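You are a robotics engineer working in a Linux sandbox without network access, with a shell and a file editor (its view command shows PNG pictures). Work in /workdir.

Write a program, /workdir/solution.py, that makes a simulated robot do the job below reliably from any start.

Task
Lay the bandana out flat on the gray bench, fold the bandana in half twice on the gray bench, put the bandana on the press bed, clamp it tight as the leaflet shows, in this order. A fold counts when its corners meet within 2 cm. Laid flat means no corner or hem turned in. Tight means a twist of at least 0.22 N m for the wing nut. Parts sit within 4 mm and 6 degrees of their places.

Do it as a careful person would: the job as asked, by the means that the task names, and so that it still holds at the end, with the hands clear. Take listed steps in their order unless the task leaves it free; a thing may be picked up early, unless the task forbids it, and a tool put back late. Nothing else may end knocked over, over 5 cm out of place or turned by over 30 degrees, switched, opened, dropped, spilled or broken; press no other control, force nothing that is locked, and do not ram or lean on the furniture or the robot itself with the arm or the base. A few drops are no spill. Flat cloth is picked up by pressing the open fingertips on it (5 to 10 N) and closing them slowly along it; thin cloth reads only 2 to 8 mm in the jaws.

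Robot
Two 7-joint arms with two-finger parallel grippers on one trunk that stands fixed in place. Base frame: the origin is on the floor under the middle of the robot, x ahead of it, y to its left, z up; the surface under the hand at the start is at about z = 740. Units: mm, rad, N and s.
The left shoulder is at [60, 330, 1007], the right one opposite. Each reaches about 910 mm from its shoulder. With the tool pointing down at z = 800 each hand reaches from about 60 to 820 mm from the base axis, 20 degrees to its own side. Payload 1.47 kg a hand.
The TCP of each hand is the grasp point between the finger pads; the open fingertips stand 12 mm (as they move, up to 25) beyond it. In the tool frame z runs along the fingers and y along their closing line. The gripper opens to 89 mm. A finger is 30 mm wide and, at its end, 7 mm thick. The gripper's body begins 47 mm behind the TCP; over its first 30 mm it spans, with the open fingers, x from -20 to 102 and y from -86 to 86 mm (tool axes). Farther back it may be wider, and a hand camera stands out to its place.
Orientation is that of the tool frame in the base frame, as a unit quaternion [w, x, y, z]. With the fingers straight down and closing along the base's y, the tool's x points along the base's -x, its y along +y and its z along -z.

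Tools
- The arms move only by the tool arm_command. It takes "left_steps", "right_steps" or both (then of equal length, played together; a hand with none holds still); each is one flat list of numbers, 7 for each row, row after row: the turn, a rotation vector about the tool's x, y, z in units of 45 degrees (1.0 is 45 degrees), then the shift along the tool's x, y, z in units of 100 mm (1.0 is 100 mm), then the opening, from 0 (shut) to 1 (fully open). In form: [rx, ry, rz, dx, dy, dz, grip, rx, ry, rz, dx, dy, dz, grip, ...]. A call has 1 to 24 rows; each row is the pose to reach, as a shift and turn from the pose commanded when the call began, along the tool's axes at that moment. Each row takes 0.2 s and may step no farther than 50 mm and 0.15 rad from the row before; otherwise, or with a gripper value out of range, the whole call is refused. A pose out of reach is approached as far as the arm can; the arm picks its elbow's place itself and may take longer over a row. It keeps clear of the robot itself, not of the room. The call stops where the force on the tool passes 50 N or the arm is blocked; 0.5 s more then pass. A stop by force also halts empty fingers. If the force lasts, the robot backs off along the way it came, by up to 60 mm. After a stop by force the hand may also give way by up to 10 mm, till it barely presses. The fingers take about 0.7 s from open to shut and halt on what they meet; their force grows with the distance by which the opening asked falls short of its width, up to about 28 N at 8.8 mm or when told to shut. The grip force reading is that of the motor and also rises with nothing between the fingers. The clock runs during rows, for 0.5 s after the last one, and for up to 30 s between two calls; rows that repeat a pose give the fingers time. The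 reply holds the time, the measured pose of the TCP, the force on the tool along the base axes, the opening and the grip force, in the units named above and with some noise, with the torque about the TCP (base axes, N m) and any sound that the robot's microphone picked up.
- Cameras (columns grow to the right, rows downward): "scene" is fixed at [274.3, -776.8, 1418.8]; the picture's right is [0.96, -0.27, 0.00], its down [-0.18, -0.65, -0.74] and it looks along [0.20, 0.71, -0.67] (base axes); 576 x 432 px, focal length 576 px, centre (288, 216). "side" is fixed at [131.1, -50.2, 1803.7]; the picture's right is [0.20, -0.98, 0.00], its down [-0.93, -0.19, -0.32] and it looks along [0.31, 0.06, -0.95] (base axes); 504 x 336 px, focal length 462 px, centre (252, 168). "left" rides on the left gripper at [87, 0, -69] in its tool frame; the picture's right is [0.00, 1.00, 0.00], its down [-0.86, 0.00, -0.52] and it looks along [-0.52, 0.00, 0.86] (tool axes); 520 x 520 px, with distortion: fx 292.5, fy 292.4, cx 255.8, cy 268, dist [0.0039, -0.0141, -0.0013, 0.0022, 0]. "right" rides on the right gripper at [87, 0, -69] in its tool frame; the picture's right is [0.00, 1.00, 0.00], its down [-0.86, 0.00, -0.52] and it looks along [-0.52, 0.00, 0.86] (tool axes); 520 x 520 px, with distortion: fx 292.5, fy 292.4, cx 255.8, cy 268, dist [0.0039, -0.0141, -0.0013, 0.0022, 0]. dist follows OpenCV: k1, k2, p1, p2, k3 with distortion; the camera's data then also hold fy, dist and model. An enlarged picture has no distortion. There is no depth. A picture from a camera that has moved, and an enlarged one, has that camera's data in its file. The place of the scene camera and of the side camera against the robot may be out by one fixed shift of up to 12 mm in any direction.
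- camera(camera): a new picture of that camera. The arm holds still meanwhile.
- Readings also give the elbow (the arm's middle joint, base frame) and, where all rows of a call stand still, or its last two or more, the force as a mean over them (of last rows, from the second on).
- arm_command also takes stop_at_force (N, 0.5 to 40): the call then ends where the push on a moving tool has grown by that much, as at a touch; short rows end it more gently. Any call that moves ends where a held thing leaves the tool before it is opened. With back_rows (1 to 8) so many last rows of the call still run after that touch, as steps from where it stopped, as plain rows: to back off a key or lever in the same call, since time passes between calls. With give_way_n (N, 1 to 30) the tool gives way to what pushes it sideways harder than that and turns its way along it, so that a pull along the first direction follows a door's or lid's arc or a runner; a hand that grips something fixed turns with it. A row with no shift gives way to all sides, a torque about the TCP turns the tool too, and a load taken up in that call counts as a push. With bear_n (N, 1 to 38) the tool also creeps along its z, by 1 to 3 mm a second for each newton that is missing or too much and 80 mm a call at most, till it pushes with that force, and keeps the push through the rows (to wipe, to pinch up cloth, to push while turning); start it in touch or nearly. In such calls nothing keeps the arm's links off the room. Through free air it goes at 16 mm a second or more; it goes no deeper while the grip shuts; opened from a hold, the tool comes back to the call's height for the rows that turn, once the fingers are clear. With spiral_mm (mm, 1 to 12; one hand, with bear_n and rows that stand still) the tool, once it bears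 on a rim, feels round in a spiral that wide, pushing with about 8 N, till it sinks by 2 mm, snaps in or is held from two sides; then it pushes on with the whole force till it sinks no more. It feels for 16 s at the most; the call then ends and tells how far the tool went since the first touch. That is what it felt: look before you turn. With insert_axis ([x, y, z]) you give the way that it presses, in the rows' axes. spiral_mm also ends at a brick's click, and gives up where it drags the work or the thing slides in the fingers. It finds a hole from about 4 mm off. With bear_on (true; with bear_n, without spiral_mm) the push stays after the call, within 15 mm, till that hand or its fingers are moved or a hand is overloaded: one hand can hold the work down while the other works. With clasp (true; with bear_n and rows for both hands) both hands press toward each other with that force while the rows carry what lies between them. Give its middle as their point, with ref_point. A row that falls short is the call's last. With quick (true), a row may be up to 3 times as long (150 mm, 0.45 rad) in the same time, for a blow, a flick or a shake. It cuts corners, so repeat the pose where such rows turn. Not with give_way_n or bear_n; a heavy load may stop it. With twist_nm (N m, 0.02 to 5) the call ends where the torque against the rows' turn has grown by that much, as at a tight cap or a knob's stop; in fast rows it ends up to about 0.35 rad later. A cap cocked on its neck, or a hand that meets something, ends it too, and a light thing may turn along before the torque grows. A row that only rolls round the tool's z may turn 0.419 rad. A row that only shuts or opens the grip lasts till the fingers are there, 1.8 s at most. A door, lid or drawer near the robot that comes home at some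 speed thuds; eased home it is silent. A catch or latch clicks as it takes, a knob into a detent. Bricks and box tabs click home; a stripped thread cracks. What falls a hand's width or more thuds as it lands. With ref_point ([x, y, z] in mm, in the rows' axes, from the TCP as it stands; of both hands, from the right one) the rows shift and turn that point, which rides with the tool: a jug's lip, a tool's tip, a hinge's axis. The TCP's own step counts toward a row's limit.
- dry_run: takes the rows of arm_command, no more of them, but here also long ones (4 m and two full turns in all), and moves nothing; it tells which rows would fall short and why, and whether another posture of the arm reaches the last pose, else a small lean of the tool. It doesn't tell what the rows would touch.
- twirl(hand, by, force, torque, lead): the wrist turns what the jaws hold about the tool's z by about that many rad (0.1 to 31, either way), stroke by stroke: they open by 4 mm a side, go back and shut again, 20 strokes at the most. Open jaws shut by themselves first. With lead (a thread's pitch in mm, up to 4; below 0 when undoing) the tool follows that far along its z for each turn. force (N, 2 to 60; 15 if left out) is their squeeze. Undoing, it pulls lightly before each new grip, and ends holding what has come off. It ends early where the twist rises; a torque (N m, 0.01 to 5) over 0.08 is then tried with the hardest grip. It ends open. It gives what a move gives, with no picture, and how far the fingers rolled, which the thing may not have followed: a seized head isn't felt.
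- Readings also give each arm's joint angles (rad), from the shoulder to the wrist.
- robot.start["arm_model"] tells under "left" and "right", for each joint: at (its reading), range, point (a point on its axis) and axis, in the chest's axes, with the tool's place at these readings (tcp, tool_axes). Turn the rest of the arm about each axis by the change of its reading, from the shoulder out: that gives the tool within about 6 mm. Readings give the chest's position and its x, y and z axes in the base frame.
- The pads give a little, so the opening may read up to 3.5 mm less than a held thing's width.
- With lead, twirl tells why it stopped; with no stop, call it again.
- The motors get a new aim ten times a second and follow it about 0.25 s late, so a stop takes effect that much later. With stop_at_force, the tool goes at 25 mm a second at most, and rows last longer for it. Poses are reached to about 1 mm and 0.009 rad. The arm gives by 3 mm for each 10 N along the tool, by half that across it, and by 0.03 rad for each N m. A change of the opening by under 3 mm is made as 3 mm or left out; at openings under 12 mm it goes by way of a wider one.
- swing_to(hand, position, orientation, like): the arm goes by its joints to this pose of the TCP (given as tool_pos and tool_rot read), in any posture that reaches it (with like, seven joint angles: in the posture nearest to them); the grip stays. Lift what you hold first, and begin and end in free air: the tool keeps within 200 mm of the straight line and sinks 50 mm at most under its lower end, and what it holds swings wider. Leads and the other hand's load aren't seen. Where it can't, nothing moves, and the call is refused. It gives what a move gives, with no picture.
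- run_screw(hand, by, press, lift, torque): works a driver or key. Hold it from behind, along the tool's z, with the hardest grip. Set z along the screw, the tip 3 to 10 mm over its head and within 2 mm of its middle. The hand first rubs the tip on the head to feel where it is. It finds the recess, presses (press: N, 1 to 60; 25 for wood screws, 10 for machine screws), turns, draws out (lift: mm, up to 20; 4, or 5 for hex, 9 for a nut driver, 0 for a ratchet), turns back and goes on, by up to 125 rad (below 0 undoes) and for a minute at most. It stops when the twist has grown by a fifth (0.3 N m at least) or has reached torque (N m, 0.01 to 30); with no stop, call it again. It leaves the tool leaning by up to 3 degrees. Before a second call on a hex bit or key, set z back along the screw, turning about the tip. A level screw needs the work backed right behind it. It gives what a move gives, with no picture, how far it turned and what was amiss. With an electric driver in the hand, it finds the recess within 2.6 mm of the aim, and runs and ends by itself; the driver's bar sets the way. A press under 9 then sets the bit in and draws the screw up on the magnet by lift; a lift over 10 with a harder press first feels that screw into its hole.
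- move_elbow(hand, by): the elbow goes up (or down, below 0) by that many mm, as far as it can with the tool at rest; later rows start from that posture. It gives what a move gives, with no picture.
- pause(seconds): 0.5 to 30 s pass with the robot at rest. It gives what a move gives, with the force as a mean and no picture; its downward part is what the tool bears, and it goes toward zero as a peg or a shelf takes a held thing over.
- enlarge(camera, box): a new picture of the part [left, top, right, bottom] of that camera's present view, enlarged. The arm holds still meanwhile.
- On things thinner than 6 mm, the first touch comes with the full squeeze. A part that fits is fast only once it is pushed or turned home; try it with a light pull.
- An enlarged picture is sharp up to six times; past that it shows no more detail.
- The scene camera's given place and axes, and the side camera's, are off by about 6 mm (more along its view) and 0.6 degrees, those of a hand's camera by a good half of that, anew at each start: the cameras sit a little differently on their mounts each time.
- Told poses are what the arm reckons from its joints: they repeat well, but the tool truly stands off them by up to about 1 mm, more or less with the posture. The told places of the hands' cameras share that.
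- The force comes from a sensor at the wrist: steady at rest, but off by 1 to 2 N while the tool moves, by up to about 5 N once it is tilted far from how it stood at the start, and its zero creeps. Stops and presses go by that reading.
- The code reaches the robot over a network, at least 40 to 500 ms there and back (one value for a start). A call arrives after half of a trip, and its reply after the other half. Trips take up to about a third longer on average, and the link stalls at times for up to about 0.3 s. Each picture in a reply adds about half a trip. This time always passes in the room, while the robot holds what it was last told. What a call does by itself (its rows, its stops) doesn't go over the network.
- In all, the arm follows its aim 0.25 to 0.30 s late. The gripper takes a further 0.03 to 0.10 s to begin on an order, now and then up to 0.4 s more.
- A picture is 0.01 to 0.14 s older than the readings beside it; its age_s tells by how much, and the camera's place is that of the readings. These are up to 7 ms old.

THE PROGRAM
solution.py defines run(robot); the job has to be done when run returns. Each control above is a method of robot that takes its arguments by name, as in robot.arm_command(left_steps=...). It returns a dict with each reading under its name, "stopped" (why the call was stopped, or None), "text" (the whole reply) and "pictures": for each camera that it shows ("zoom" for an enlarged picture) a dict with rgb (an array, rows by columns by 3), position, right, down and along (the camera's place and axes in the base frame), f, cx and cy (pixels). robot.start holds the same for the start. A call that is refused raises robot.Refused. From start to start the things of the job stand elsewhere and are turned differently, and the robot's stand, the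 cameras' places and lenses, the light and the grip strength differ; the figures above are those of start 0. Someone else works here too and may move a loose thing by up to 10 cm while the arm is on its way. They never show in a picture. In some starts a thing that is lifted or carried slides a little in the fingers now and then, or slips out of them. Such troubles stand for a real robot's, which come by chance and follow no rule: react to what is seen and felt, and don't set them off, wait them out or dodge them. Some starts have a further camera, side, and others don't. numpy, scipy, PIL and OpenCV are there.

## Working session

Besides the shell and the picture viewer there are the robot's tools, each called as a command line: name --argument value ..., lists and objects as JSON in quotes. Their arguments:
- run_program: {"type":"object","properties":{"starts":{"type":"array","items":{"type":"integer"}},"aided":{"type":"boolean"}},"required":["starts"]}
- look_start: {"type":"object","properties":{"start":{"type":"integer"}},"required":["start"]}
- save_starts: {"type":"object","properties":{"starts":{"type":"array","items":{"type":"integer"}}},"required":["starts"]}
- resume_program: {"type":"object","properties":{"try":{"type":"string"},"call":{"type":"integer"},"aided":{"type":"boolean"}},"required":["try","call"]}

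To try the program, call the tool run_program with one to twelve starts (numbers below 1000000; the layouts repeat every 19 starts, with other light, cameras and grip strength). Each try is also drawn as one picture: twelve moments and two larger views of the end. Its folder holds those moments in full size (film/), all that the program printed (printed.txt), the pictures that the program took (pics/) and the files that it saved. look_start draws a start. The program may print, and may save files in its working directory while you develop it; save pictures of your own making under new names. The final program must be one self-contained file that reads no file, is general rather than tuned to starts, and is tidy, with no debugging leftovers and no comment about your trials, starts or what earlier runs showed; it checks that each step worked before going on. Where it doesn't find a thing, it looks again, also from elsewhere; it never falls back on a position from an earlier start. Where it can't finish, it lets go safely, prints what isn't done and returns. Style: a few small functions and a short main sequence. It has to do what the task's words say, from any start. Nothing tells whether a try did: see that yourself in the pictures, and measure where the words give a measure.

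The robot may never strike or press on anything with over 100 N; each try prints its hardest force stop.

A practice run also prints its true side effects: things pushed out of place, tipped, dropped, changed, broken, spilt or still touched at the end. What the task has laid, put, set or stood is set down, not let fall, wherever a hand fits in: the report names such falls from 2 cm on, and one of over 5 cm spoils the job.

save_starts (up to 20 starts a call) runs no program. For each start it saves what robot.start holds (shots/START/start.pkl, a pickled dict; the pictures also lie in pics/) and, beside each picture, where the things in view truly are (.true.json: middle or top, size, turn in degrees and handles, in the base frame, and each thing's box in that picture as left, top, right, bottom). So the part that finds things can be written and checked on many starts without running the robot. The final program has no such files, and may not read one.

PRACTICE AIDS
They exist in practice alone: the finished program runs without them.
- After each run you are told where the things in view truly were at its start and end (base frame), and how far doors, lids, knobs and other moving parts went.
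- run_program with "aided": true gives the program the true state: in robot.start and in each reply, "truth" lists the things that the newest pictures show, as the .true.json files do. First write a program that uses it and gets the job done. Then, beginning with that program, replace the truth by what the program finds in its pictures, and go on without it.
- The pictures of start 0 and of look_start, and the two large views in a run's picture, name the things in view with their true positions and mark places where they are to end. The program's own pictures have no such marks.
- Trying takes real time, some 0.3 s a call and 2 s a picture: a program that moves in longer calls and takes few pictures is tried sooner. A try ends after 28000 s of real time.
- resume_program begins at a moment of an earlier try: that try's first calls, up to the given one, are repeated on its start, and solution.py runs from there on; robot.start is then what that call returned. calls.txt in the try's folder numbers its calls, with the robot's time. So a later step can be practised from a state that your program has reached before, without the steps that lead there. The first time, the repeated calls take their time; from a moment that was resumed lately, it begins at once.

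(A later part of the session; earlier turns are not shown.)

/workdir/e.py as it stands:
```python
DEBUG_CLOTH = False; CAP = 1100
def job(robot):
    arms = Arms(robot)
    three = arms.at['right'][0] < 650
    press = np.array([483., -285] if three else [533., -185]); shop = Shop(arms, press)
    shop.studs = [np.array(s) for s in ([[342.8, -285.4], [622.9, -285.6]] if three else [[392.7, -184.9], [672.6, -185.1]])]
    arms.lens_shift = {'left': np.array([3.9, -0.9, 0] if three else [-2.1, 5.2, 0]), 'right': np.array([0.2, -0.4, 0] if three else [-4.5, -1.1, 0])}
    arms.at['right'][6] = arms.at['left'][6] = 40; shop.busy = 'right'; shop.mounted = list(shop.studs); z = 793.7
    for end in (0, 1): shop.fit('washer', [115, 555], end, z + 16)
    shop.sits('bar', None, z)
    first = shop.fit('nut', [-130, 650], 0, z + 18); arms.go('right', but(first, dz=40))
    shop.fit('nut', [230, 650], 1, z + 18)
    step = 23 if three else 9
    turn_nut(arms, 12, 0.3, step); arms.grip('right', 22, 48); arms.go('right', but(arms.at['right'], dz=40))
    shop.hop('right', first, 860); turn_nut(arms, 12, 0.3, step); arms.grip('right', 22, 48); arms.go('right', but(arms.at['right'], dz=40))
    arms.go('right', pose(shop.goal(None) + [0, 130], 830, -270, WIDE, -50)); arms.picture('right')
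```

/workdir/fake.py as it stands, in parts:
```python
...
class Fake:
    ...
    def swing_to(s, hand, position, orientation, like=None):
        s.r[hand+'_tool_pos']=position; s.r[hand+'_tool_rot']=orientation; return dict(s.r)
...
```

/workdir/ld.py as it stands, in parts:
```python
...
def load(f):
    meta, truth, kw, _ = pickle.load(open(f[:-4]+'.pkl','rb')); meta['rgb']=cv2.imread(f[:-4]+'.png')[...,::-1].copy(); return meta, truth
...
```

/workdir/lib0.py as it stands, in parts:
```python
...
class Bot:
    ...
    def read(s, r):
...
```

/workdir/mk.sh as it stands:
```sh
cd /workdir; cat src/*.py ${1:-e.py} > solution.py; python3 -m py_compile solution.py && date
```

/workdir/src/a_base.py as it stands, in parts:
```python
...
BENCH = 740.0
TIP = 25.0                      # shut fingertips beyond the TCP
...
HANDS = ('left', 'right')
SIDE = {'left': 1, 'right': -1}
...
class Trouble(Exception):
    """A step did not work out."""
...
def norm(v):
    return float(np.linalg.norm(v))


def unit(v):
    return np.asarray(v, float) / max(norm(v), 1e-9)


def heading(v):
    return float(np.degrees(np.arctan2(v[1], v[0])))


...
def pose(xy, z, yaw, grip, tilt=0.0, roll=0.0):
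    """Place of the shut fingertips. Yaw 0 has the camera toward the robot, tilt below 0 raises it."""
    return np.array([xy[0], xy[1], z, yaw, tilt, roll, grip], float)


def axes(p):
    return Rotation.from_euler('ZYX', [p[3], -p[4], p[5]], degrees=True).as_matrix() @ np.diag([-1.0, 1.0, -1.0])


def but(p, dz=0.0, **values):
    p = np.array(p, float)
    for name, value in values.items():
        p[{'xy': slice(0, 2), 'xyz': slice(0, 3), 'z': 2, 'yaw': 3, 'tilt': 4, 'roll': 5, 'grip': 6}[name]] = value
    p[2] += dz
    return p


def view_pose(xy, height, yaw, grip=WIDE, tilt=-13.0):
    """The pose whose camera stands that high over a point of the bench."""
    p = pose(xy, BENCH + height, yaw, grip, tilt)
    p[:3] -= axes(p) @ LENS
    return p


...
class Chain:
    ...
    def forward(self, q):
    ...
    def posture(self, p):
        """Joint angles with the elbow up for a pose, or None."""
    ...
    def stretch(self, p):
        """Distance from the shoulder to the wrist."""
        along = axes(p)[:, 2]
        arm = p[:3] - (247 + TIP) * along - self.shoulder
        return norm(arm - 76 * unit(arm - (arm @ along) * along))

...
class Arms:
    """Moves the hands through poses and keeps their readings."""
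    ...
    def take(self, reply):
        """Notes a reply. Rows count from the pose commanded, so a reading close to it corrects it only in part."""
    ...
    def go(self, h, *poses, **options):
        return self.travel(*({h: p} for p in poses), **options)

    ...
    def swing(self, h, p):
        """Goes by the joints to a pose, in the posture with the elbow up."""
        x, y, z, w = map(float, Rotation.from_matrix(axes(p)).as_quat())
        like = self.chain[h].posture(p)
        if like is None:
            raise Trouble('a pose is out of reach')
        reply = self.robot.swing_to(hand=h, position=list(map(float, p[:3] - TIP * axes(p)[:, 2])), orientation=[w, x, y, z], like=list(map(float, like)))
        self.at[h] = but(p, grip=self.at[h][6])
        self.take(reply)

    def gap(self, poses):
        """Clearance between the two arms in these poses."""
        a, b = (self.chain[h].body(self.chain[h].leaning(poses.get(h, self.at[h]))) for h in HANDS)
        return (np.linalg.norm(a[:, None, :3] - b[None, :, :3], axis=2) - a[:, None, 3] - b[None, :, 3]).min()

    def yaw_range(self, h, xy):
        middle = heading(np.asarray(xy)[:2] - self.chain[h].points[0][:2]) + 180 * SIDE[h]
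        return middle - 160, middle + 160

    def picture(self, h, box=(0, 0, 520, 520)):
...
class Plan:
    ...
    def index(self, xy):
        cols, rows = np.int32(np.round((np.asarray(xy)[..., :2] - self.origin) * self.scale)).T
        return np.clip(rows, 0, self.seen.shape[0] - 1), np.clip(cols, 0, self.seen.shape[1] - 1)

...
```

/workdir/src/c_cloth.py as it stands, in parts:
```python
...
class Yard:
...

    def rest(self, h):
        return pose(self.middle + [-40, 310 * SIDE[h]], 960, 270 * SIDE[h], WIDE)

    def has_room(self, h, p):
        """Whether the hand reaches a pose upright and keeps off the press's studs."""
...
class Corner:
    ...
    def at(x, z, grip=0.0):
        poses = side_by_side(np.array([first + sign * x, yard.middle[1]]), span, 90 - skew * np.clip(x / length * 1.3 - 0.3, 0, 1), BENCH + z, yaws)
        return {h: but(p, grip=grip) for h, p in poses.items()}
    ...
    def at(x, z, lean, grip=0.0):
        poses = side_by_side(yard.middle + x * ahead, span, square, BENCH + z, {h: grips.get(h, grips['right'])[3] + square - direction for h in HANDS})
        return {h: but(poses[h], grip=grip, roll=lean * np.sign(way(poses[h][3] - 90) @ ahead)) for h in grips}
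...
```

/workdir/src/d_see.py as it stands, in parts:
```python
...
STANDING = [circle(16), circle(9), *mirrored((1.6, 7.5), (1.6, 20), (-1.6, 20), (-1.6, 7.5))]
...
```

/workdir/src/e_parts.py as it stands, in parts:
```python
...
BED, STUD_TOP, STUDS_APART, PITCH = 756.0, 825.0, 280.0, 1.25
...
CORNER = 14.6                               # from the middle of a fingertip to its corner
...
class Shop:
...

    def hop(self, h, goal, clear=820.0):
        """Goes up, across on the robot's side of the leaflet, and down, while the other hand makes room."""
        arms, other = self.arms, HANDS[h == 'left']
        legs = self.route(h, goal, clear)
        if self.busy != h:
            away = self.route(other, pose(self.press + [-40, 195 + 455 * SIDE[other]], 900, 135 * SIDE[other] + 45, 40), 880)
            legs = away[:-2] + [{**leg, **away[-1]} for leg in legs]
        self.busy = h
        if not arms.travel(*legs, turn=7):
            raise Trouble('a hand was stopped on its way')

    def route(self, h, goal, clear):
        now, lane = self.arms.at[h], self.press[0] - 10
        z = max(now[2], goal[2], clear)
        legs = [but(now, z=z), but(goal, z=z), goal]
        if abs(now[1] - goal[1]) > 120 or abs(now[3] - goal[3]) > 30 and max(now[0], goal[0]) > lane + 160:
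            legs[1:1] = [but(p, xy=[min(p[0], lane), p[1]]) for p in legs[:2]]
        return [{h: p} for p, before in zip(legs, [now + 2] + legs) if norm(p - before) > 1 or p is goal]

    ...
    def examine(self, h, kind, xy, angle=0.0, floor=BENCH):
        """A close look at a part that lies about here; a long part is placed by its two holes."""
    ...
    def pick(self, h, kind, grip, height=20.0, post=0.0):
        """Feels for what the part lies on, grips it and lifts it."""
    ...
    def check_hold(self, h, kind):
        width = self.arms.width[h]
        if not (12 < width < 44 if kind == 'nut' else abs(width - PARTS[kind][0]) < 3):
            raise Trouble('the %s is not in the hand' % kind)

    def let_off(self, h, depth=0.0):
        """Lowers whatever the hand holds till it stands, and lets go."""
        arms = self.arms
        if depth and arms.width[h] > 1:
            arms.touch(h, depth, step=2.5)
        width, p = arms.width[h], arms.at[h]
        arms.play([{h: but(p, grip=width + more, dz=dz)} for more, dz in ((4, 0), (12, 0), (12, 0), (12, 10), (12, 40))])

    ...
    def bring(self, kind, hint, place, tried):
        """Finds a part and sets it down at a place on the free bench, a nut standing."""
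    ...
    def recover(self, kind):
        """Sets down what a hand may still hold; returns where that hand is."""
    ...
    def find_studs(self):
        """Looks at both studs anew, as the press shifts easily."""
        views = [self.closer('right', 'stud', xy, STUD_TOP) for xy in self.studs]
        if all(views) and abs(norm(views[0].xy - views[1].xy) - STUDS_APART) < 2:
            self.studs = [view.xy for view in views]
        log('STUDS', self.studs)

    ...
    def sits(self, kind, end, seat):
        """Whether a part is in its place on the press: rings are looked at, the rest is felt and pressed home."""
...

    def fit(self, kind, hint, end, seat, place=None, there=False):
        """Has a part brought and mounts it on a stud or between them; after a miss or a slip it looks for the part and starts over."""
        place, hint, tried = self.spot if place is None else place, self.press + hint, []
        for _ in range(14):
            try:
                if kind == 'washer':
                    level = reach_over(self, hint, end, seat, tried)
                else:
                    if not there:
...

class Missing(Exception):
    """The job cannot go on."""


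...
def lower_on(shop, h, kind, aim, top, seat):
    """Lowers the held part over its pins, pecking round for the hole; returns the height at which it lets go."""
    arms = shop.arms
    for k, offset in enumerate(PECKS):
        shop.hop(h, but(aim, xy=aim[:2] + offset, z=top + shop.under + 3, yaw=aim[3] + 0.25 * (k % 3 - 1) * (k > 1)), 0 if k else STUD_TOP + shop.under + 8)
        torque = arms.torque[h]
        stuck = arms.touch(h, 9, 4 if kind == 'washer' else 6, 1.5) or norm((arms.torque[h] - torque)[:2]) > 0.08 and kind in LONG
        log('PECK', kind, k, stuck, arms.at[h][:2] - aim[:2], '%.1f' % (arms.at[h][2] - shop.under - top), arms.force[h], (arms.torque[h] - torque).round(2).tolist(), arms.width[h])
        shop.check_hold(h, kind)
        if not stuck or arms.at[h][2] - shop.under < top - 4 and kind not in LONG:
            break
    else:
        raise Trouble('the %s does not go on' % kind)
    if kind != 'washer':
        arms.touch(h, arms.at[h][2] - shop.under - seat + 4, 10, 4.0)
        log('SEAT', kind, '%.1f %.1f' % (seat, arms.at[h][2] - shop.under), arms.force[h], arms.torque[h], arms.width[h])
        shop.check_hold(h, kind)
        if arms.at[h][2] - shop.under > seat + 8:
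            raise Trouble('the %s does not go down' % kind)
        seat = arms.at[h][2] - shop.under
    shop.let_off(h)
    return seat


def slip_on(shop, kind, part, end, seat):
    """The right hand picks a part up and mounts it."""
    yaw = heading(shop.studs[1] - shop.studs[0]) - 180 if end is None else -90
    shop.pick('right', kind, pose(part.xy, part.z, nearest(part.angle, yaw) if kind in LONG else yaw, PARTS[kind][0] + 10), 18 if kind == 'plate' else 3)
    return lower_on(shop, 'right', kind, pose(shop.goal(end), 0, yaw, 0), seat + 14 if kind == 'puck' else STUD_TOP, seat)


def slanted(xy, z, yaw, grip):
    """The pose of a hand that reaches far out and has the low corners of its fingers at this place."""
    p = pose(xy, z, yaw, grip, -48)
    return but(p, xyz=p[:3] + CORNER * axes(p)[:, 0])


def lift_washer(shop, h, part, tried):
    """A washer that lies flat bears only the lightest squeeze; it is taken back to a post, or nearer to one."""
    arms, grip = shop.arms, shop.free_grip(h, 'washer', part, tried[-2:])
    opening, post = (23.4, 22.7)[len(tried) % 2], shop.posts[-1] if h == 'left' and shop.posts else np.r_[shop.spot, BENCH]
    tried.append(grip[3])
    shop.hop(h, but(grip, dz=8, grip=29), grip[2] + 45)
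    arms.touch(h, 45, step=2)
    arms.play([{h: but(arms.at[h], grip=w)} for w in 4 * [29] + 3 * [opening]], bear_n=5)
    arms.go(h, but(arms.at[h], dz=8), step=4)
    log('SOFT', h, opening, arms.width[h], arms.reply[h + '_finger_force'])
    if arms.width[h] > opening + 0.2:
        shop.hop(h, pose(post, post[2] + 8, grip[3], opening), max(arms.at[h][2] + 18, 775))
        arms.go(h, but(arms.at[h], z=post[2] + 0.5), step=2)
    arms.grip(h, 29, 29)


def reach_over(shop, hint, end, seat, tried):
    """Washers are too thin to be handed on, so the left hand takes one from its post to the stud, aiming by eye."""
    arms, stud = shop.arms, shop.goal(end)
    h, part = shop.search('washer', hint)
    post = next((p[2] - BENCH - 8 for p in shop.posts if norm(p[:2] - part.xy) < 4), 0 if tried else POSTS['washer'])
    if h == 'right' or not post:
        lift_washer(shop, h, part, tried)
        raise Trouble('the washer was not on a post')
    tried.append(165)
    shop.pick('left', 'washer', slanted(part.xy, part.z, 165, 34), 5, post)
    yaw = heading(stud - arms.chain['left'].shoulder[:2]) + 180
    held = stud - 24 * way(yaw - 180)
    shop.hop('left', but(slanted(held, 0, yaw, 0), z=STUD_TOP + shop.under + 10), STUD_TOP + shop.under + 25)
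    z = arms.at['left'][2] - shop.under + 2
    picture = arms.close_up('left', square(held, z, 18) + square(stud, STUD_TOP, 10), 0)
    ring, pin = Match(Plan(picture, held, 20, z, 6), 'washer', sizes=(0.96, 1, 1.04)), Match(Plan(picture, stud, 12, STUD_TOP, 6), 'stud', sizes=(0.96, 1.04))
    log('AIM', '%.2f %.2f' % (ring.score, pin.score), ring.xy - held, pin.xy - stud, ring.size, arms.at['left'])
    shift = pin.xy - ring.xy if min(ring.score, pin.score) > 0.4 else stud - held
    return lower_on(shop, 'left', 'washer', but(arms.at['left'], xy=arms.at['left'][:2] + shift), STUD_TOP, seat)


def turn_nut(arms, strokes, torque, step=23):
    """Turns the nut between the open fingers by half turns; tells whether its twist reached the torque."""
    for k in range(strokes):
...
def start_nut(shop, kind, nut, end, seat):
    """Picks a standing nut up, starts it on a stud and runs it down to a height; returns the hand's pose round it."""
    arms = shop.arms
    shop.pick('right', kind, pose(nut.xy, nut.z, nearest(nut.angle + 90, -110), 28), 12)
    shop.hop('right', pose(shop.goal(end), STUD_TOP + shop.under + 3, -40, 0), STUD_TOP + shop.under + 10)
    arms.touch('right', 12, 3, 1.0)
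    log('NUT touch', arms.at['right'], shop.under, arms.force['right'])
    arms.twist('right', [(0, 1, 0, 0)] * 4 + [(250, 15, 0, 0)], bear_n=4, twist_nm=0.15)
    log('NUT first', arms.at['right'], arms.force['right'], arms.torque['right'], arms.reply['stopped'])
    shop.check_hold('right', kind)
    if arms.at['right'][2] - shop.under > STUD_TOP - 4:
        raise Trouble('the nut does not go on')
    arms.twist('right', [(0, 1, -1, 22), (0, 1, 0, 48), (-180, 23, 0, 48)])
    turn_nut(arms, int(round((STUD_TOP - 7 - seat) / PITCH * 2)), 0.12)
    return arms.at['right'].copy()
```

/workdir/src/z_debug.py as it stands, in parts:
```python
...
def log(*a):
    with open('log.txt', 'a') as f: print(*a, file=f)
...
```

```bash
cd /workdir && cut -c1-230 runs/032_start3/log.txt; ls runs/032_start3
```

```text
1 arm_c 516.6 3s  l[483.5, 269.4, 983.9] F[0.2, 0.8, -0.4] T-0.05 w40.5 q[-0.8 -1.1  0.8] e1234 r[442.8, -545.3, 925.6] F[0.3, 0.1, -0.1] T0.0 w40.0 q[-0.4 -1.4 -1.7] e1281 
2 pic l
TILE washer [ 70. 555.] 0.79 [569.2 270. ] 0
3 pic l
CHECK 0.84
4 arm_c 519.5 8s  l[482.5, 269.6, 844.8] F[0.0, -0.2, -0.2] T-0.01 w40.5 q[-0.7 -1.6  0.8] e1231 
5 pic l
CLOSER left washer 0.84 [568.2 270.7] off 1.2 0 0 1.0
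6 arm_c 523.4 13s  l[560.4, 272.8, 786.4] F[1.2, 1.4, -1.2] T-0.21 w34.3 q[-1.  -1.9  1.6] e1142 
7 arm_c 525.5 17s {'stop_at_force': 3.0} l[560.2, 272.5, 774.2] F[0.7, 1.8, -0.6] T-0.21 w34.3 q[-1.1 -2.   1.6] e1131 stopped in row 7 (left hand): the force on the tool changed by as much as was asked; the commanded pose now lie
8 arm_c 528.1 21s  l[559.3, 273.3, 777.8] F[1.1, 1.5, -1.2] T-0.21 w23.1 q[-1.1 -2.   1.6] e1133 
PICK left washer floor 746.7 [577.6 268.3 761.1 164.9 -48.   -0.1   0. ] 23.1 [ 1.1  1.5 -1.2]
9 arm_c 529.5 24s  l[559.1, 272.9, 813.8] F[1.2, 1.6, -1.3] T-0.22 w23.1 q[-1.  -1.9  1.6] e1163 
10 arm_c 534.6 35s  l[328.1, -254.7, 859.8] F[0.1, 0.3, -2.1] T-0.02 w23.1 q[-1.3 -1.7  1.2] e1072 
11 pic l
AIM 0.92 0.65 [ 0.8 -3.3] [ 1.8 -2.2] 1 [ 335.8 -271.7  843.2  114.5  -48.3    0.1    0. ]
12 arm_c 536.1 39s  l[335.2, -265.5, 859.6] F[-0.3, 0.6, -2.0] T0.0 w23.1 q[-1.7 -1.5  0.9] e963 left hand out of reach, approached as far as the arm can: row 2 (row 2: joint 1 at its end (1 is at the shoulder); short by 11.0 mm a
13 arm_c 538.1 43s {'stop_at_force': 4} l[334.6, -265.5, 850.8] F[0.2, 0.2, -1.8] T-0.03 w23.1 q[-1.7 -1.6  1. ] e978 
PECK washer 0 False [-4.   9.9] 2.9 [ 0.2  0.2 -1.8] [0.06, 0.07, -0.03] 23.1
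14 arm_c 540.2 47s  l[335.4, -264.8, 890.3] F[0.2, 0.2, -1.4] T-0.04 w35.2 q[-1.5 -1.6  1. ] e1025 
15 arm_c 545.8 55s  l[444.2, 364.5, 926.0] F[0.2, -0.2, -0.1] T-0.01 w40.5 q[-1.5 -1.1  0.8] e1053 r[358.8, -401.4, 925.6] F[-0.2, -0.2, -0.3] T0.0 w40.0 q[-0.7 -0.8 -1.3] e1249 
16 arm_c 546.9 56s  l[444.3, 364.5, 926.0] F[0.3, 0.0, -0.1] T-0.02 w40.5 q[-1.5 -1.1  0.8] e1053 r[342.6, -372.4, 902.7] F[0.1, -0.3, -0.3] T-0.01 w40.0 q[-0.8 -0.7 -1.3] e1247 
17 pic r
CLOSER right washer 0.31 [ 343.5 -286.9] off 1.6 0 0 1.04
SITS False
18 arm_c 548.5 59s  r[342.9, -372.2, 916.1] F[0.1, 0.3, 0.0] T-0.01 w40.0 q[-0.8 -0.7 -1.3] e1244 
19 pic r
CLOSER right stud 0.95 [ 342.8 -285.2] off 0.2 0 0 0.96
20 arm_c 551.7 65s  r[622.7, -373.0, 914.9] F[-0.1, 0.5, -0.1] T-0.01 w40.0 q[ 0.5 -0.9 -1.9] e1242 
21 pic r
CLOSER right stud 0.95 [ 622.7 -285.4] off 0.2 0 0 0.96
STUDS [array([ 342.8, -285.2]), array([ 622.7, -285.4])]
22 arm_c 555.7 71s  l[483.5, 269.5, 982.4] F[0.5, 0.3, 0.3] T-0.02 w40.5 q[-1.4 -1.   1. ] e1094 r[442.6, -545.7, 925.5] F[-0.1, 0.1, 0.1] T-0.01 w40.0 q[-0.3 -1.4 -1.8] e1287 
23 pic l
TILE washer [ 70. 555.] 0.73 [628.6 269.4] 0
24 pic l
CHECK 0.75
25 arm_c 558.6 77s  l[541.7, 268.8, 845.3] F[0.1, -0.1, -0.2] T-0.02 w40.5 q[-1.4 -1.4  1. ] e1056 
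26 pic l
CLOSER left washer 0.82 [628.  270.2] off 1.1 0 0 1.0
27 arm_c 562.1 84s  l[619.9, 272.7, 785.7] F[1.1, 1.2, -0.9] T-0.17 w34.3 q[-1.7 -1.8  0.9] e961 
28 arm_c 564.4 88s {'stop_at_force': 3.0} l[619.9, 272.9, 773.7] F[1.6, 1.6, -0.4] T-0.22 w34.3 q[-1.7 -1.8  0.9] e956 stopped in row 7 (left hand): the force on the tool changed by as much as was asked; the commanded pose now lie
29 arm_c 566.9 93s  l[618.8, 272.3, 777.0] F[1.2, 1.4, -1.2] T-0.2 w23.1 q[-1.7 -1.8  0.9] e957 
PICK left washer floor 746.1 [637.2 267.6 760.3 165.  -48.    0.    0. ] 23.1 [ 1.2  1.4 -1.2]
30 arm_c 568.2 96s  l[618.9, 271.9, 812.4] F[1.2, 1.5, -1.1] T-0.21 w23.1 q[-1.7 -1.7  0.9] e974 
31 arm_c 575.1 118s  l[529.3, -261.9, 873.2] F[-0.1, 0.2, -1.8] T-0.06 w23.1 q[ 1.  -0.6  2.7] e1124 
32 arm_c 576.5 122s  l[566.8, -260.5, 872.4] F[0.1, 0.7, -1.5] T-0.07 w23.1 q[ 1.3 -0.8  2.9] e1052 left hand out of reach, approached as far as the arm can: row 2 (row 2: the arm is stretched; short by 34.0 mm and 0.0 rad)
RECOVER a hand fell short of its goal left [ 579.3 -274.3  855.7  132.5  -48.1    0.1    0. ] 23.1
33 arm_c 580.2 131s  l[453.5, -24.7, 783.1] F[0.2, 0.2, -0.3] T-0.01 w23.1 q[ 1.1 -0.7  2.6] e1116 
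34 arm_c 582.3 136s {'stop_at_force': 3.0} l[452.8, -24.9, 772.3] F[0.1, 0.0, 0.5] T-0.01 w23.1 q[ 1.1 -0.7  2.6] e1113 stopped in row 7 (left hand): the force on the tool changed by as much as was asked; the commanded pose now li
35 arm_c 584.4 140s  l[452.9, -25.3, 812.9] F[0.2, 0.2, -0.2] T-0.02 w35.2 q[ 1.  -0.8  2.6] e1128 
36 arm_c 588.0 146s  l[391.5, -23.9, 982.4] F[0.5, 0.3, 0.1] T-0.03 w40.5 q[ 1.2 -1.9  3.1] e1119 left hand out of reach, approached as far as the arm can: row 14 (row 14: joint 6, 7 at its end (1 is at the shoulder); short by 8.0
37 pic l
TILE washer [-30.1 260. ] 0.45 [445.4 -15.7] 0
38 pic l
CHECK 0.52
39 arm_c 589.9 152s  l[389.6, -21.9, 981.2] F[0.7, 0.4, -0.3] T-0.03 w40.5 q[ 1.2 -1.8  3. ] e1119 left hand out of reach, approached as far as the arm can: row 2 (row 2: joint 6, 7 at its end (1 is at the shoulder); short by 9.0 
RECOVER a hand fell short of its goal left [394.4 -22.5 956.7 174.6 -11.1   0.4  40. ] 40.5
40 arm_c 591.8 155s  l[389.2, -20.7, 990.6] F[0.5, 0.2, -0.3] T-0.02 w52.4 q[ 1.2 -1.8  3.1] e1126 left hand out of reach, approached as far as the arm can: row 5 (row 5: joint 6, 7 at its end (1 is at the shoulder); short by 31.0
Traceback (most recent call last):
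  File "solution.py", line 940, in fit
    level = reach_over(self, hint, end, seat, tried)
  File "solution.py", line 1030, in reach_over
    h, part = shop.search('washer', hint)
              ~~~~~~~~~~~^^^^^^^^^^^^^^^^
  File "solution.py", line 821, in search
    part = self.scan(h, kind, xy)
  File "solution.py", line 813, in scan
    return self.examine(h, kind, match.xy, match.angle, floor)
           ~~~~~~~~~~~~^^^^^^^^^^^^^^^^^^^^^^^^^^^^^^^^^^^^^^^
  File "solution.py", line 784, in examine
    return self.closer(h, kind, xy, z)
           ~~~~~~~~~~~^^^^^^^^^^^^^^^^
  File "solution.py", line 758, in closer
    self.hop(h, pose(xy + 87 * way(turn), z + 66, turn, 40), 845 if xy[1] < self.press[1] + 120 else 0)
    ~~~~~~~~^^^^^^^^^^^^^^^^^^^^^^^^^^^^^^^^^^^^^^^^^^^^^^^^^^^^^^^^^^^^^^^^^^^^^^^^^^^^^^^^^^^^^^^^^^^
  File "solution.py", line 738, in hop
    if not arms.travel(*legs, turn=7):
           ~~~~~~~~~~~^^^^^^^^^^^^^^^
  File "solution.py", line 190, in travel
    return self.play([{h: self.chain[h].leaning(p) for h, p in row.items()} for row in rows], **options)
           ~~~~~~~~~^^^^^^^^^^^^^^^^^^^^^^^^^^^^^^^^^^^^^^^^^^^^^^^^^^^^^^^^^^^^^^^^^^^^^^^^^^^^^^^^^^^^
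  File "solution.py", line 179, in play
    raise Trouble('a hand fell short of its goal')
<run_path>.Trouble: a hand fell short of its goal

During handling of the above exception, another exception occurred:

Traceback (most recent call last):
  File "solution.py", line 905, in recover
    self.check_hold(h, kind)
    ~~~~~~~~~~~~~~~^^^^^^^^^
  File "solution.py", line 863, in check_hold
    raise Trouble('the %s is not in the hand' % kind)
<run_path>.Trouble: the washer is not in the hand

During handling of the above exception, another exception occurred:

Traceback (most recent call last):
  File "solution.py", line 1128, in run
    try: job(Spy(robot))
         ~~~^^^^^^^^^^^^
  File "solution.py", line 1164, in job
    for end in (0, 1): shop.fit('washer', [115, 555], end, z + 16)
                       ~~~~~~~~^^^^^^^^^^^^^^^^^^^^^^^^^^^^^^^^^^^
  File "solution.py", line 953, in fit
    hint, level = self.recover(kind), seat
                  ~~~~~~~~~~~~^^^^^^
  File "solution.py", line 910, in recover
    self.let_off(h)
    ~~~~~~~~~~~~^^^
  File "solution.py", line 871, in let_off
    arms.play([{h: but(p, grip=width + more, dz=dz)} for more, dz in ((4, 0), (12, 0), (12, 0), (12, 10), (12, 40))])
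    ~~~~~~~~~^^^^^^^^^^^^^^^^^^^^^^^^^^^^^^^^^^^^^^^^^^^^^^^^^^^^^^^^^^^^^^^^^^^^^^^^^^^^^^^^^^^^^^^^^^^^^^^^^^^^^^^^
  File "solution.py", line 179, in play
    raise Trouble('a hand fell short of its goal')
<run_path>.Trouble: a hand fell short of its goal

calls.txt
film
film.png
log.txt
p002.pkl
p002.png
p003.pkl
p003.png
p005.pkl
p005.png
p011.pkl
p011.png
p017.pkl
p017.png
p019.pkl
p019.png
p021.pkl
p021.png
p023.pkl
p023.png
p024.pkl
p024.png
p026.pkl
p026.png
p037.pkl
p037.png
p038.pkl
p038.png
pics
printed.txt
solution.py
```

```bash
cd /workdir && cat > m8.py <<'EOF'
import pickle, json, numpy as np
exec(open('src/a_base.py').read()); exec(open('src/d_see.py').read()); exec(open('src/e_parts.py').read())
np.set_printoptions(precision=1, suppress=True, linewidth=200)
st = pickle.load(open('shots/3/start.pkl', 'rb')); a = Arms(type('R', (), {'start': st}))
def solve(ch, q, p, w=np.ones(7)):
    goal = axes(p)
    for _ in range(60):
        pos, rot, points, axs = ch.forward(q)
        e = np.r_[(p[:3] - pos) / 300, cv2.Rodrigues(goal @ rot.T)[0].ravel()]
        jac = np.vstack([np.cross(axs, pos - points).T / 300, axs.T]) * w
        dq = w * (jac.T @ np.linalg.solve(jac @ jac.T + 1e-3 * np.eye(6), e)); q = q + dq * min(1, 0.2 / abs(dq).max())
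    return q
ch = a.chain['left']
for p in (pose((443, 365), 900, 180, 40), view_pose((553, 270), 330, 180), view_pose((400, 25), 330, 180), pose((560,-100), 900, 180, 40)):
    q0 = ch.posture(p); q = q0.copy(); print(p, q0)
    for k in range(1, 60):
        pos, rot, points, axs = ch.forward(q); jac = np.vstack([np.cross(axs, pos - points).T / 300, axs.T]); n = np.linalg.svd(jac)[2][-1]
        n = n * (np.sign(n @ last) if k > 1 else -np.sign(n[2])); last = n
        q = solve(ch, q + 0.06 * n, p)
        if k % 12 == 0:
            path = np.array([ch.forward(q + (q0 - q) * t)[0] for t in np.linspace(0, 1, 11)]) - p[:3]
            print('   ', q, int(ch.forward(q)[2][3][2]), path.min(0), path.max(0))
def rad(xy, z): return slanted(xy, z, heading(np.array(xy) - ch.shoulder[:2]) + 180, 0)
for press in ((433, -335), (433, -185), (533, -135), (533, -285), (483, -335)):
    press = np.array(press, float); print(press)
    w = rad(press + [145, 555], 880); print(ch.posture(rad(press + [85, 555], 750)), ch.posture(w))
    for s in (-1, 1):
        for legs in ([w, rad(press + [140 * s, 0], 870)], [w, rad(press + [0, 200], 880), rad(press + [140 * s, 0], 870)]):
            qs = [ch.posture(p) for p in legs]
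            path = np.array([ch.forward(x + (y - x) * t)[0] for x, y in zip(qs, qs[1:]) for t in np.linspace(0, 1, 11)]) - np.r_[press, 0]
            print('  ', s, len(legs), qs[-1], 'max x', path[(path[:, 1] > 10) & (path[:, 1] < 520), 0].max().round(), 'z', path[:, 2].min().round(), path[:, 2].max().round())
EOF
python3 m8.py
```

```text
[443. 365. 900. 180.   0.   0.  40.] [-0.1 -0.2  0.   2.4 -0.   1.  -0.1]
    [ 0.4 -0.3 -0.5  2.4 -0.1  1.   0. ] 1302 [-0. -0. -0.] [0.4 0.3 3.1]
    [ 0.9 -0.4 -0.9  2.4 -0.4  1.   0.2] 1290 [-0. -0. -0.] [ 1.7  2.8 17.9]
    [ 1.2 -0.7 -1.2  2.4 -0.7  1.2  0.5] 1244 [-0.9 -0.  -0. ] [ 0.6 10.  57.4]
    [ 1.5 -1.1 -1.2  2.3 -1.   1.5  0.7] 1148 [-19.  -0.  -0.] [ -0.   24.3 110.8]
[489.4 270.  958.8 180.  -13.    0.   89. ] [ 0.2 -0.3 -0.   2.4 -0.   0.8  0.2]
    [ 0.6 -0.3 -0.5  2.4 -0.3  0.9  0.3] 1298 [-0.2 -0.  -0. ] [0.  0.2 4. ]
    [ 1.1 -0.5 -0.9  2.4 -0.5  1.   0.5] 1282 [-1.8 -0.  -0. ] [-0.   1.9 21.4]
    [ 1.5 -0.8 -1.1  2.3 -0.9  1.2  0.8] 1231 [-12.   -0.6  -0. ] [-0.   8.9 61.1]
    [ 1.7 -1.2 -1.1  2.3 -1.2  1.5  1. ] 1136 [-38.1  -5.   -0. ] [  0.   25.9 110.9]
[336.4  25.  958.8 180.  -13.    0.   89. ] [ 0.9 -0.3 -0.   2.4 -0.2  1.   1. ]
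    [ 1.4 -0.4 -0.5  2.4 -0.4  1.   1.2] 1298 [-0.2  0.  -0. ] [0.  0.2 4. ]
    [ 1.9 -0.5 -0.9  2.3 -0.6  1.1  1.4] 1280 [-1. -0. -0.] [ 0.2  2.6 22.1]
    [ 2.3 -0.8 -1.1  2.3 -0.9  1.4  1.6] 1224 [-6.4  0.  -0. ] [ 1.7 14.8 63.4]
    [ 2.6 -1.2 -1.   2.2 -1.2  1.8  1.8] 1125 [-21.2   0.   -0. ] [  6.3  42.2 113.6]
[ 560. -100.  900.  180.    0.    0.   40.] [ 0.7  0.7  0.   1.1 -0.   1.3  0.7]
    [ 1.   0.8 -0.5  1.1  0.4  1.3  0.5] 1183 [-1.5 -0.  -8.9] [ 0.   3.8 -0. ]
    [ 1.2  0.9 -1.   1.1  0.8  1.5  0.4] 1155 [ -2.7   0.  -35.2] [ 0.6 21.3  0. ]
    [ 1.3  1.2 -1.5  1.1  1.2  1.7  0.3] 1110 [ -1.3  -0.  -69.8] [ 8.4 60.   0. ]
    [ 1.3  1.4 -1.9  1.   1.6  1.9  0.2] 1060 [ -0.2   0.  -97.8] [ 27.1 115.9  -0. ]
[ 433. -335.]
[ 0.2  0.5 -0.   2.7  0.  -1.  -0. ] [ 0.2  0.1  0.   2.6  0.  -0.4 -0. ]
   -1 2 [ 1.2  0.5 -0.   2.   0.  -0.2 -0. ] max x 159.0 z 881.0 892.0
   -1 3 [ 1.2  0.5 -0.   2.   0.  -0.2 -0. ] max x 152.0 z 881.0 892.0
   1 2 [ 0.9  1.  -0.   1.2 -0.   0.1  0. ] max x 239.0 z 881.0 901.0
   1 3 [ 0.9  1.  -0.   1.2 -0.   0.1  0. ] max x 152.0 z 881.0 895.0
[ 433. -185.]
[-0.1  0.5 -0.   2.8  0.  -1.  -0. ] [-0.1  0.   0.   2.7  0.  -0.4 -0. ]
   -1 2 [ 1.1  0.2 -0.   2.5  0.  -0.4 -0. ] max x 160.0 z 881.0 891.0
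   -1 3 [ 1.1  0.2 -0.   2.5  0.  -0.4 -0. ] max x 153.0 z 881.0 891.0
   1 2 [ 0.8  0.6 -0.   1.9  0.  -0.1 -0. ] max x 227.0 z 881.0 894.0
   1 3 [ 0.8  0.6 -0.   1.9  0.  -0.1 -0. ] max x 153.0 z 881.0 897.0
[ 533. -135.]
[-0.2  0.6 -0.   2.4  0.  -0.7 -0. ] [-0.1  0.3 -0.   2.3  0.  -0.3 -0. ]
   -1 2 [ 0.9  0.2 -0.   2.5  0.  -0.4 -0. ] max x 156.0 z 881.0 891.0
   -1 3 [ 0.9  0.2 -0.   2.5  0.  -0.4 -0. ] max x 151.0 z 881.0 892.0
   1 2 [ 0.6  0.7 -0.   1.7 -0.  -0.1  0. ] max x 217.0 z 881.0 891.0
   1 3 [ 0.6  0.7 -0.   1.7 -0.  -0.1  0. ] max x 151.0 z 881.0 895.0
[ 533. -285.]
[ 0.1  0.6 -0.   2.4  0.  -0.7 -0. ] [ 0.1  0.3 -0.   2.3  0.  -0.3 -0. ]
   -1 2 [ 1.1  0.5 -0.   2.   0.  -0.2 -0. ] max x 154.0 z 881.0 891.0
   -1 3 [ 1.1  0.5 -0.   2.   0.  -0.2 -0. ] max x 151.0 z 881.0 891.0
   1 2 [ 0.8  1.1 -0.   0.9 -0.   0.3  0. ] max x 236.0 z 881.0 895.0
   1 3 [ 0.8  1.1 -0.   0.9 -0.   0.3  0. ] max x 151.0 z 881.0 894.0
[ 483. -335.]
[ 0.2  0.6 -0.   2.6  0.  -0.8 -0. ] [ 0.2  0.2 -0.   2.5  0.  -0.4 -0. ]
   -1 2 [ 1.2  0.6 -0.   1.9  0.  -0.2 -0. ] max x 156.0 z 881.0 891.0
   -1 3 [ 1.2  0.6 -0.   1.9  0.  -0.2 -0. ] max x 151.0 z 881.0 891.0
   1 2 [ 0.9  1.1 -0.   0.9 -0.   0.3  0. ] max x 244.0 z 881.0 898.0
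   1 3 [ 0.9  1.1 -0.   0.9 -0.   0.3  0. ] max x 151.0 z 881.0 895.0/workdir/m8.py:11: RuntimeWarning: divide by zero encountered in scalar divide
  dq = w * (jac.T @ np.linalg.solve(jac @ jac.T + 1e-3 * np.eye(6), e)); q = q + dq * min(1, 0.2 / abs(dq).max())
```

```bash
cd /workdir && python3 - <<'EOF'
import re
p='src/a_base.py'; s=open(p).read()
s=s.replace('''        reply = self.robot.swing_to(hand=h, position=list(map(float, p[:3] - TIP * axes(p)[:, 2])), orientation=[w, x, y, z], like=list(map(float, like)))
        self.at[h] = but(p, grip=self.at[h][6])
        self.take(reply)
''','''        try:
            reply = self.robot.swing_to(hand=h, position=list(map(float, p[:3] - TIP * axes(p)[:, 2])), orientation=[w, x, y, z], like=list(map(float, like)))
        except self.robot.Refused:
            return self.go(h, but(p, grip=self.at[h][6]))
        self.at[h] = but(p, grip=self.at[h][6])
        return not self.take(reply)['stopped']

    def straighten(self):
        """Rows let the elbows wander; this brings them back up where a hand stands high and near."""
        for h in HANDS:
            if self.at[h][2] > 890 and abs(self.reply[h + '_joint angles'][2]) > 0.6 and self.chain[h].stretch(self.at[h]) < 500:
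                self.swing(h, self.at[h])
''')
open(p,'w').write(s)
p='src/e_parts.py'; s=open(p).read()
s=s.replace('''            raise Trouble('a hand was stopped on its way')

''','''            raise Trouble('a hand was stopped on its way')
        arms.straighten()

''')
a=s.index('    def fit('); b=s.index('class Missing')
s=s[:a]+'''    def fit(self, kind, hint, end=None, seat=None, place=None, there=False):
        """Has a part brought and, given a seat, mounts it on a stud or between them; after a miss or a slip it starts over."""
        place, hint, tried, upset = self.spot if place is None else place, self.press + hint, [], False
        for _ in range(16):
            try:
                if upset:
                    hint, upset = self.recover(kind), False
                    there = norm(hint - place) < 25
                    if seat and hint[1] < self.press[1] + 120 and self.sits(kind, end, seat):
                        break
                if kind == 'washer':
                    reach_over(self, hint, end, seat, tried)
                else:
                    if not there:
                        self.bring(kind, hint, place, tried)
                    if not seat:
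                        return
                    there, hint = False, place
                    part = self.examine('right', kind, place, floor=BENCH + 3 * (kind == 'nut'))
                    if not part or kind == 'nut' and part.shape is not STANDING:
                        continue
                    (start_nut if kind == 'nut' else slip_on)(self, kind, part, end, seat)
                if kind == 'nut' or self.sits(kind, end, seat):
                    break
                log('NOT SITTING')
                hint = self.goal(end)
            except Trouble as trouble:
                log('RECOVER', trouble, self.busy, self.arms.at[self.busy], self.arms.width[self.busy])
                upset = True
        else:
            raise Missing('the %s could not be mounted' % kind)
        self.mounted.append(self.goal(end))
        if kind != 'nut':
            self.find_studs()


'''+s[b:]
a=s.index('def slanted('); b=s.index('def lift_washer')
s=s[:a]+'''def slanted(arms, xy, z, grip):
    """The pose in which the left hand points far out from its shoulder and has the low corners of its fingers at this place."""
    p = pose(xy, z, heading(xy - arms.chain['left'].shoulder[:2]) + 180, grip, -48)
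    return but(p, xyz=p[:3] + CORNER * axes(p)[:, 0])


'''+s[b:]
a=s.index("    tried.append(165)"); b=s.index("    z = arms.at['left'][2] - shop.under + 2")
s=s[:a]+'''    tried.append(180)
    arms.go('left', but(arms.at['left'], z=840))
    arms.swing('left', slanted(arms, part.xy, 820, 34))
    shop.pick('left', 'washer', slanted(arms, part.xy, part.z, 34), 5, post)
    held = stud - 24 * unit(stud - arms.chain['left'].shoulder[:2])
    for xy, z in ((shop.press + [0, 260], 860), (held, 860)):
        arms.swing('left', slanted(arms, xy, z, 0))
        shop.check_hold('left', 'washer')
    arms.go('left', but(arms.at['left'], z=STUD_TOP + shop.under + 10))
'''+s[b:]
s=s.replace('''    return lower_on(shop, 'left', 'washer', but(arms.at['left'], xy=arms.at['left'][:2] + shift), STUD_TOP, seat)
''','''    lower_on(shop, 'left', 'washer', but(arms.at['left'], xy=arms.at['left'][:2] + shift), STUD_TOP, seat)
    arms.go('left', but(arms.at['left'], z=880))
    arms.swing('left', slanted(arms, shop.press + [0, 260], 880, 40))
    arms.swing('left', shop.rest('left'))
''')
s=s.replace('''            away = self.route(other, pose(self.press + [-40, 195 + 455 * SIDE[other]], 900, 135 * SIDE[other] + 45, 40), 880)
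''','''            away = self.route(other, self.rest(other), 880)
''')
s=s.replace('''    def hop(self, h, goal''','''    def rest(self, h):
        return pose(self.press + [-40, 195 + 455 * SIDE[h]], 900, 135 * SIDE[h] + 45, 40)

    def hop(self, h, goal''')
s=s.replace("        seat = arms.at[h][2] - shop.under\n    shop.let_off(h)\n    return seat\n","    shop.let_off(h)\n")
s=s.replace("pecking round for the hole; returns the height at which it lets go.","pecking round for the hole, and lets go.")
s=s.replace("    return lower_on(shop, 'right'","    lower_on(shop, 'right'")
s=s.replace("; returns the hand's pose round it.",".").replace("    return arms.at['right'].copy()\n","")
open(p,'w').write(s)
s=open('e.py').read()
s=s.replace("first = shop.fit('nut', [-130, 650], 0, z + 18);","shop.fit('nut', [-130, 650], 0, z + 18); first = arms.at['right'].copy();")
open('e.py','w').write(s)
EOF
./mk.sh
```

```text
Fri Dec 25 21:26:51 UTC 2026
```

resume_program --try "031_start3" --call 230 --aided true

```text
start 3: the program ran to its end; ended at 1666 s after 458 calls; force stops 0; side effects: none; picture: runs/033_start3/film.png
truly, at the start (base frame, mm): bandana middle [487.0, 83.0, 767.0], its own corners [[382.0, 121.0, 741.0], [480.0, 81.0, 741.0], [556.0, 15.0, 741.0], [483.0, 125.0, 792.0]], 16% lying open; gray bench top [668.0, 40.0, 740.0], turned -90.0 degrees; press bed top [483.0, -285.0, 756.0], turned -90.0 degrees; diamond resist plate middle [483.0, 330.0, 770.0], turned -90.0 degrees; pressure puck middle [358.0, 270.0, 757.0], turned -90.0 degrees; clamp bar middle [515.0, 496.0, 757.0], turned 103.0 degrees; stop collar middle [398.0, 400.0, 757.0], turned -90.0 degrees; steel washer middle [568.0, 270.0, 757.0], turned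 -90.0 degrees; stop collar middle [568.0, 400.0, 757.0], turned -90.0 degrees; steel washer middle [628.0, 270.0, 757.0], turned -90.0 degrees; wing nut middle [308.0, 307.0, 756.0], turned 86.0 degrees; wing nut middle [765.0, 291.0, 748.0], turned 41.0 degrees; shibori press middle [483.0, -285.0, 782.0], turned -90.0 degrees; press parts board middle [483.0, 365.0, 750.0], turned -90.0 degrees; press leaflet middle [792.0, -1.0, 873.0], turned -82.0 degrees
truly, at the end (base frame, mm): bandana middle [474.0, -571.0, 766.0], its own corners [[362.0, -541.0, 741.0], [479.0, -586.0, 741.0], [523.0, -642.0, 741.0], [474.0, -540.0, 801.0]], 15% lying open; gray bench top [668.0, 40.0, 740.0], turned -90.0 degrees; diamond resist plate middle [498.0, -361.0, 777.0], turned -95.0 degrees; clamp bar middle [498.0, -360.0, 801.0], turned 85.0 degrees; steel washer middle [358.0, -348.0, 810.0], turned -157.0 degrees; steel washer middle [637.0, -372.0, 810.0], turned -136.0 degrees; wing nut middle [358.0, -348.0, 822.0], turned 93.0 degrees; wing nut middle [765.0, 291.0, 748.0], turned 41.0 degrees; press parts board middle [373.0, -55.0, 759.0], turned 133.0 degrees; shibori press middle [498.0, -360.0, 782.0], turned -95.0 degrees; press leaflet middle [792.0, -1.0, 873.0], turned -82.0 degrees
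exception, see log
```

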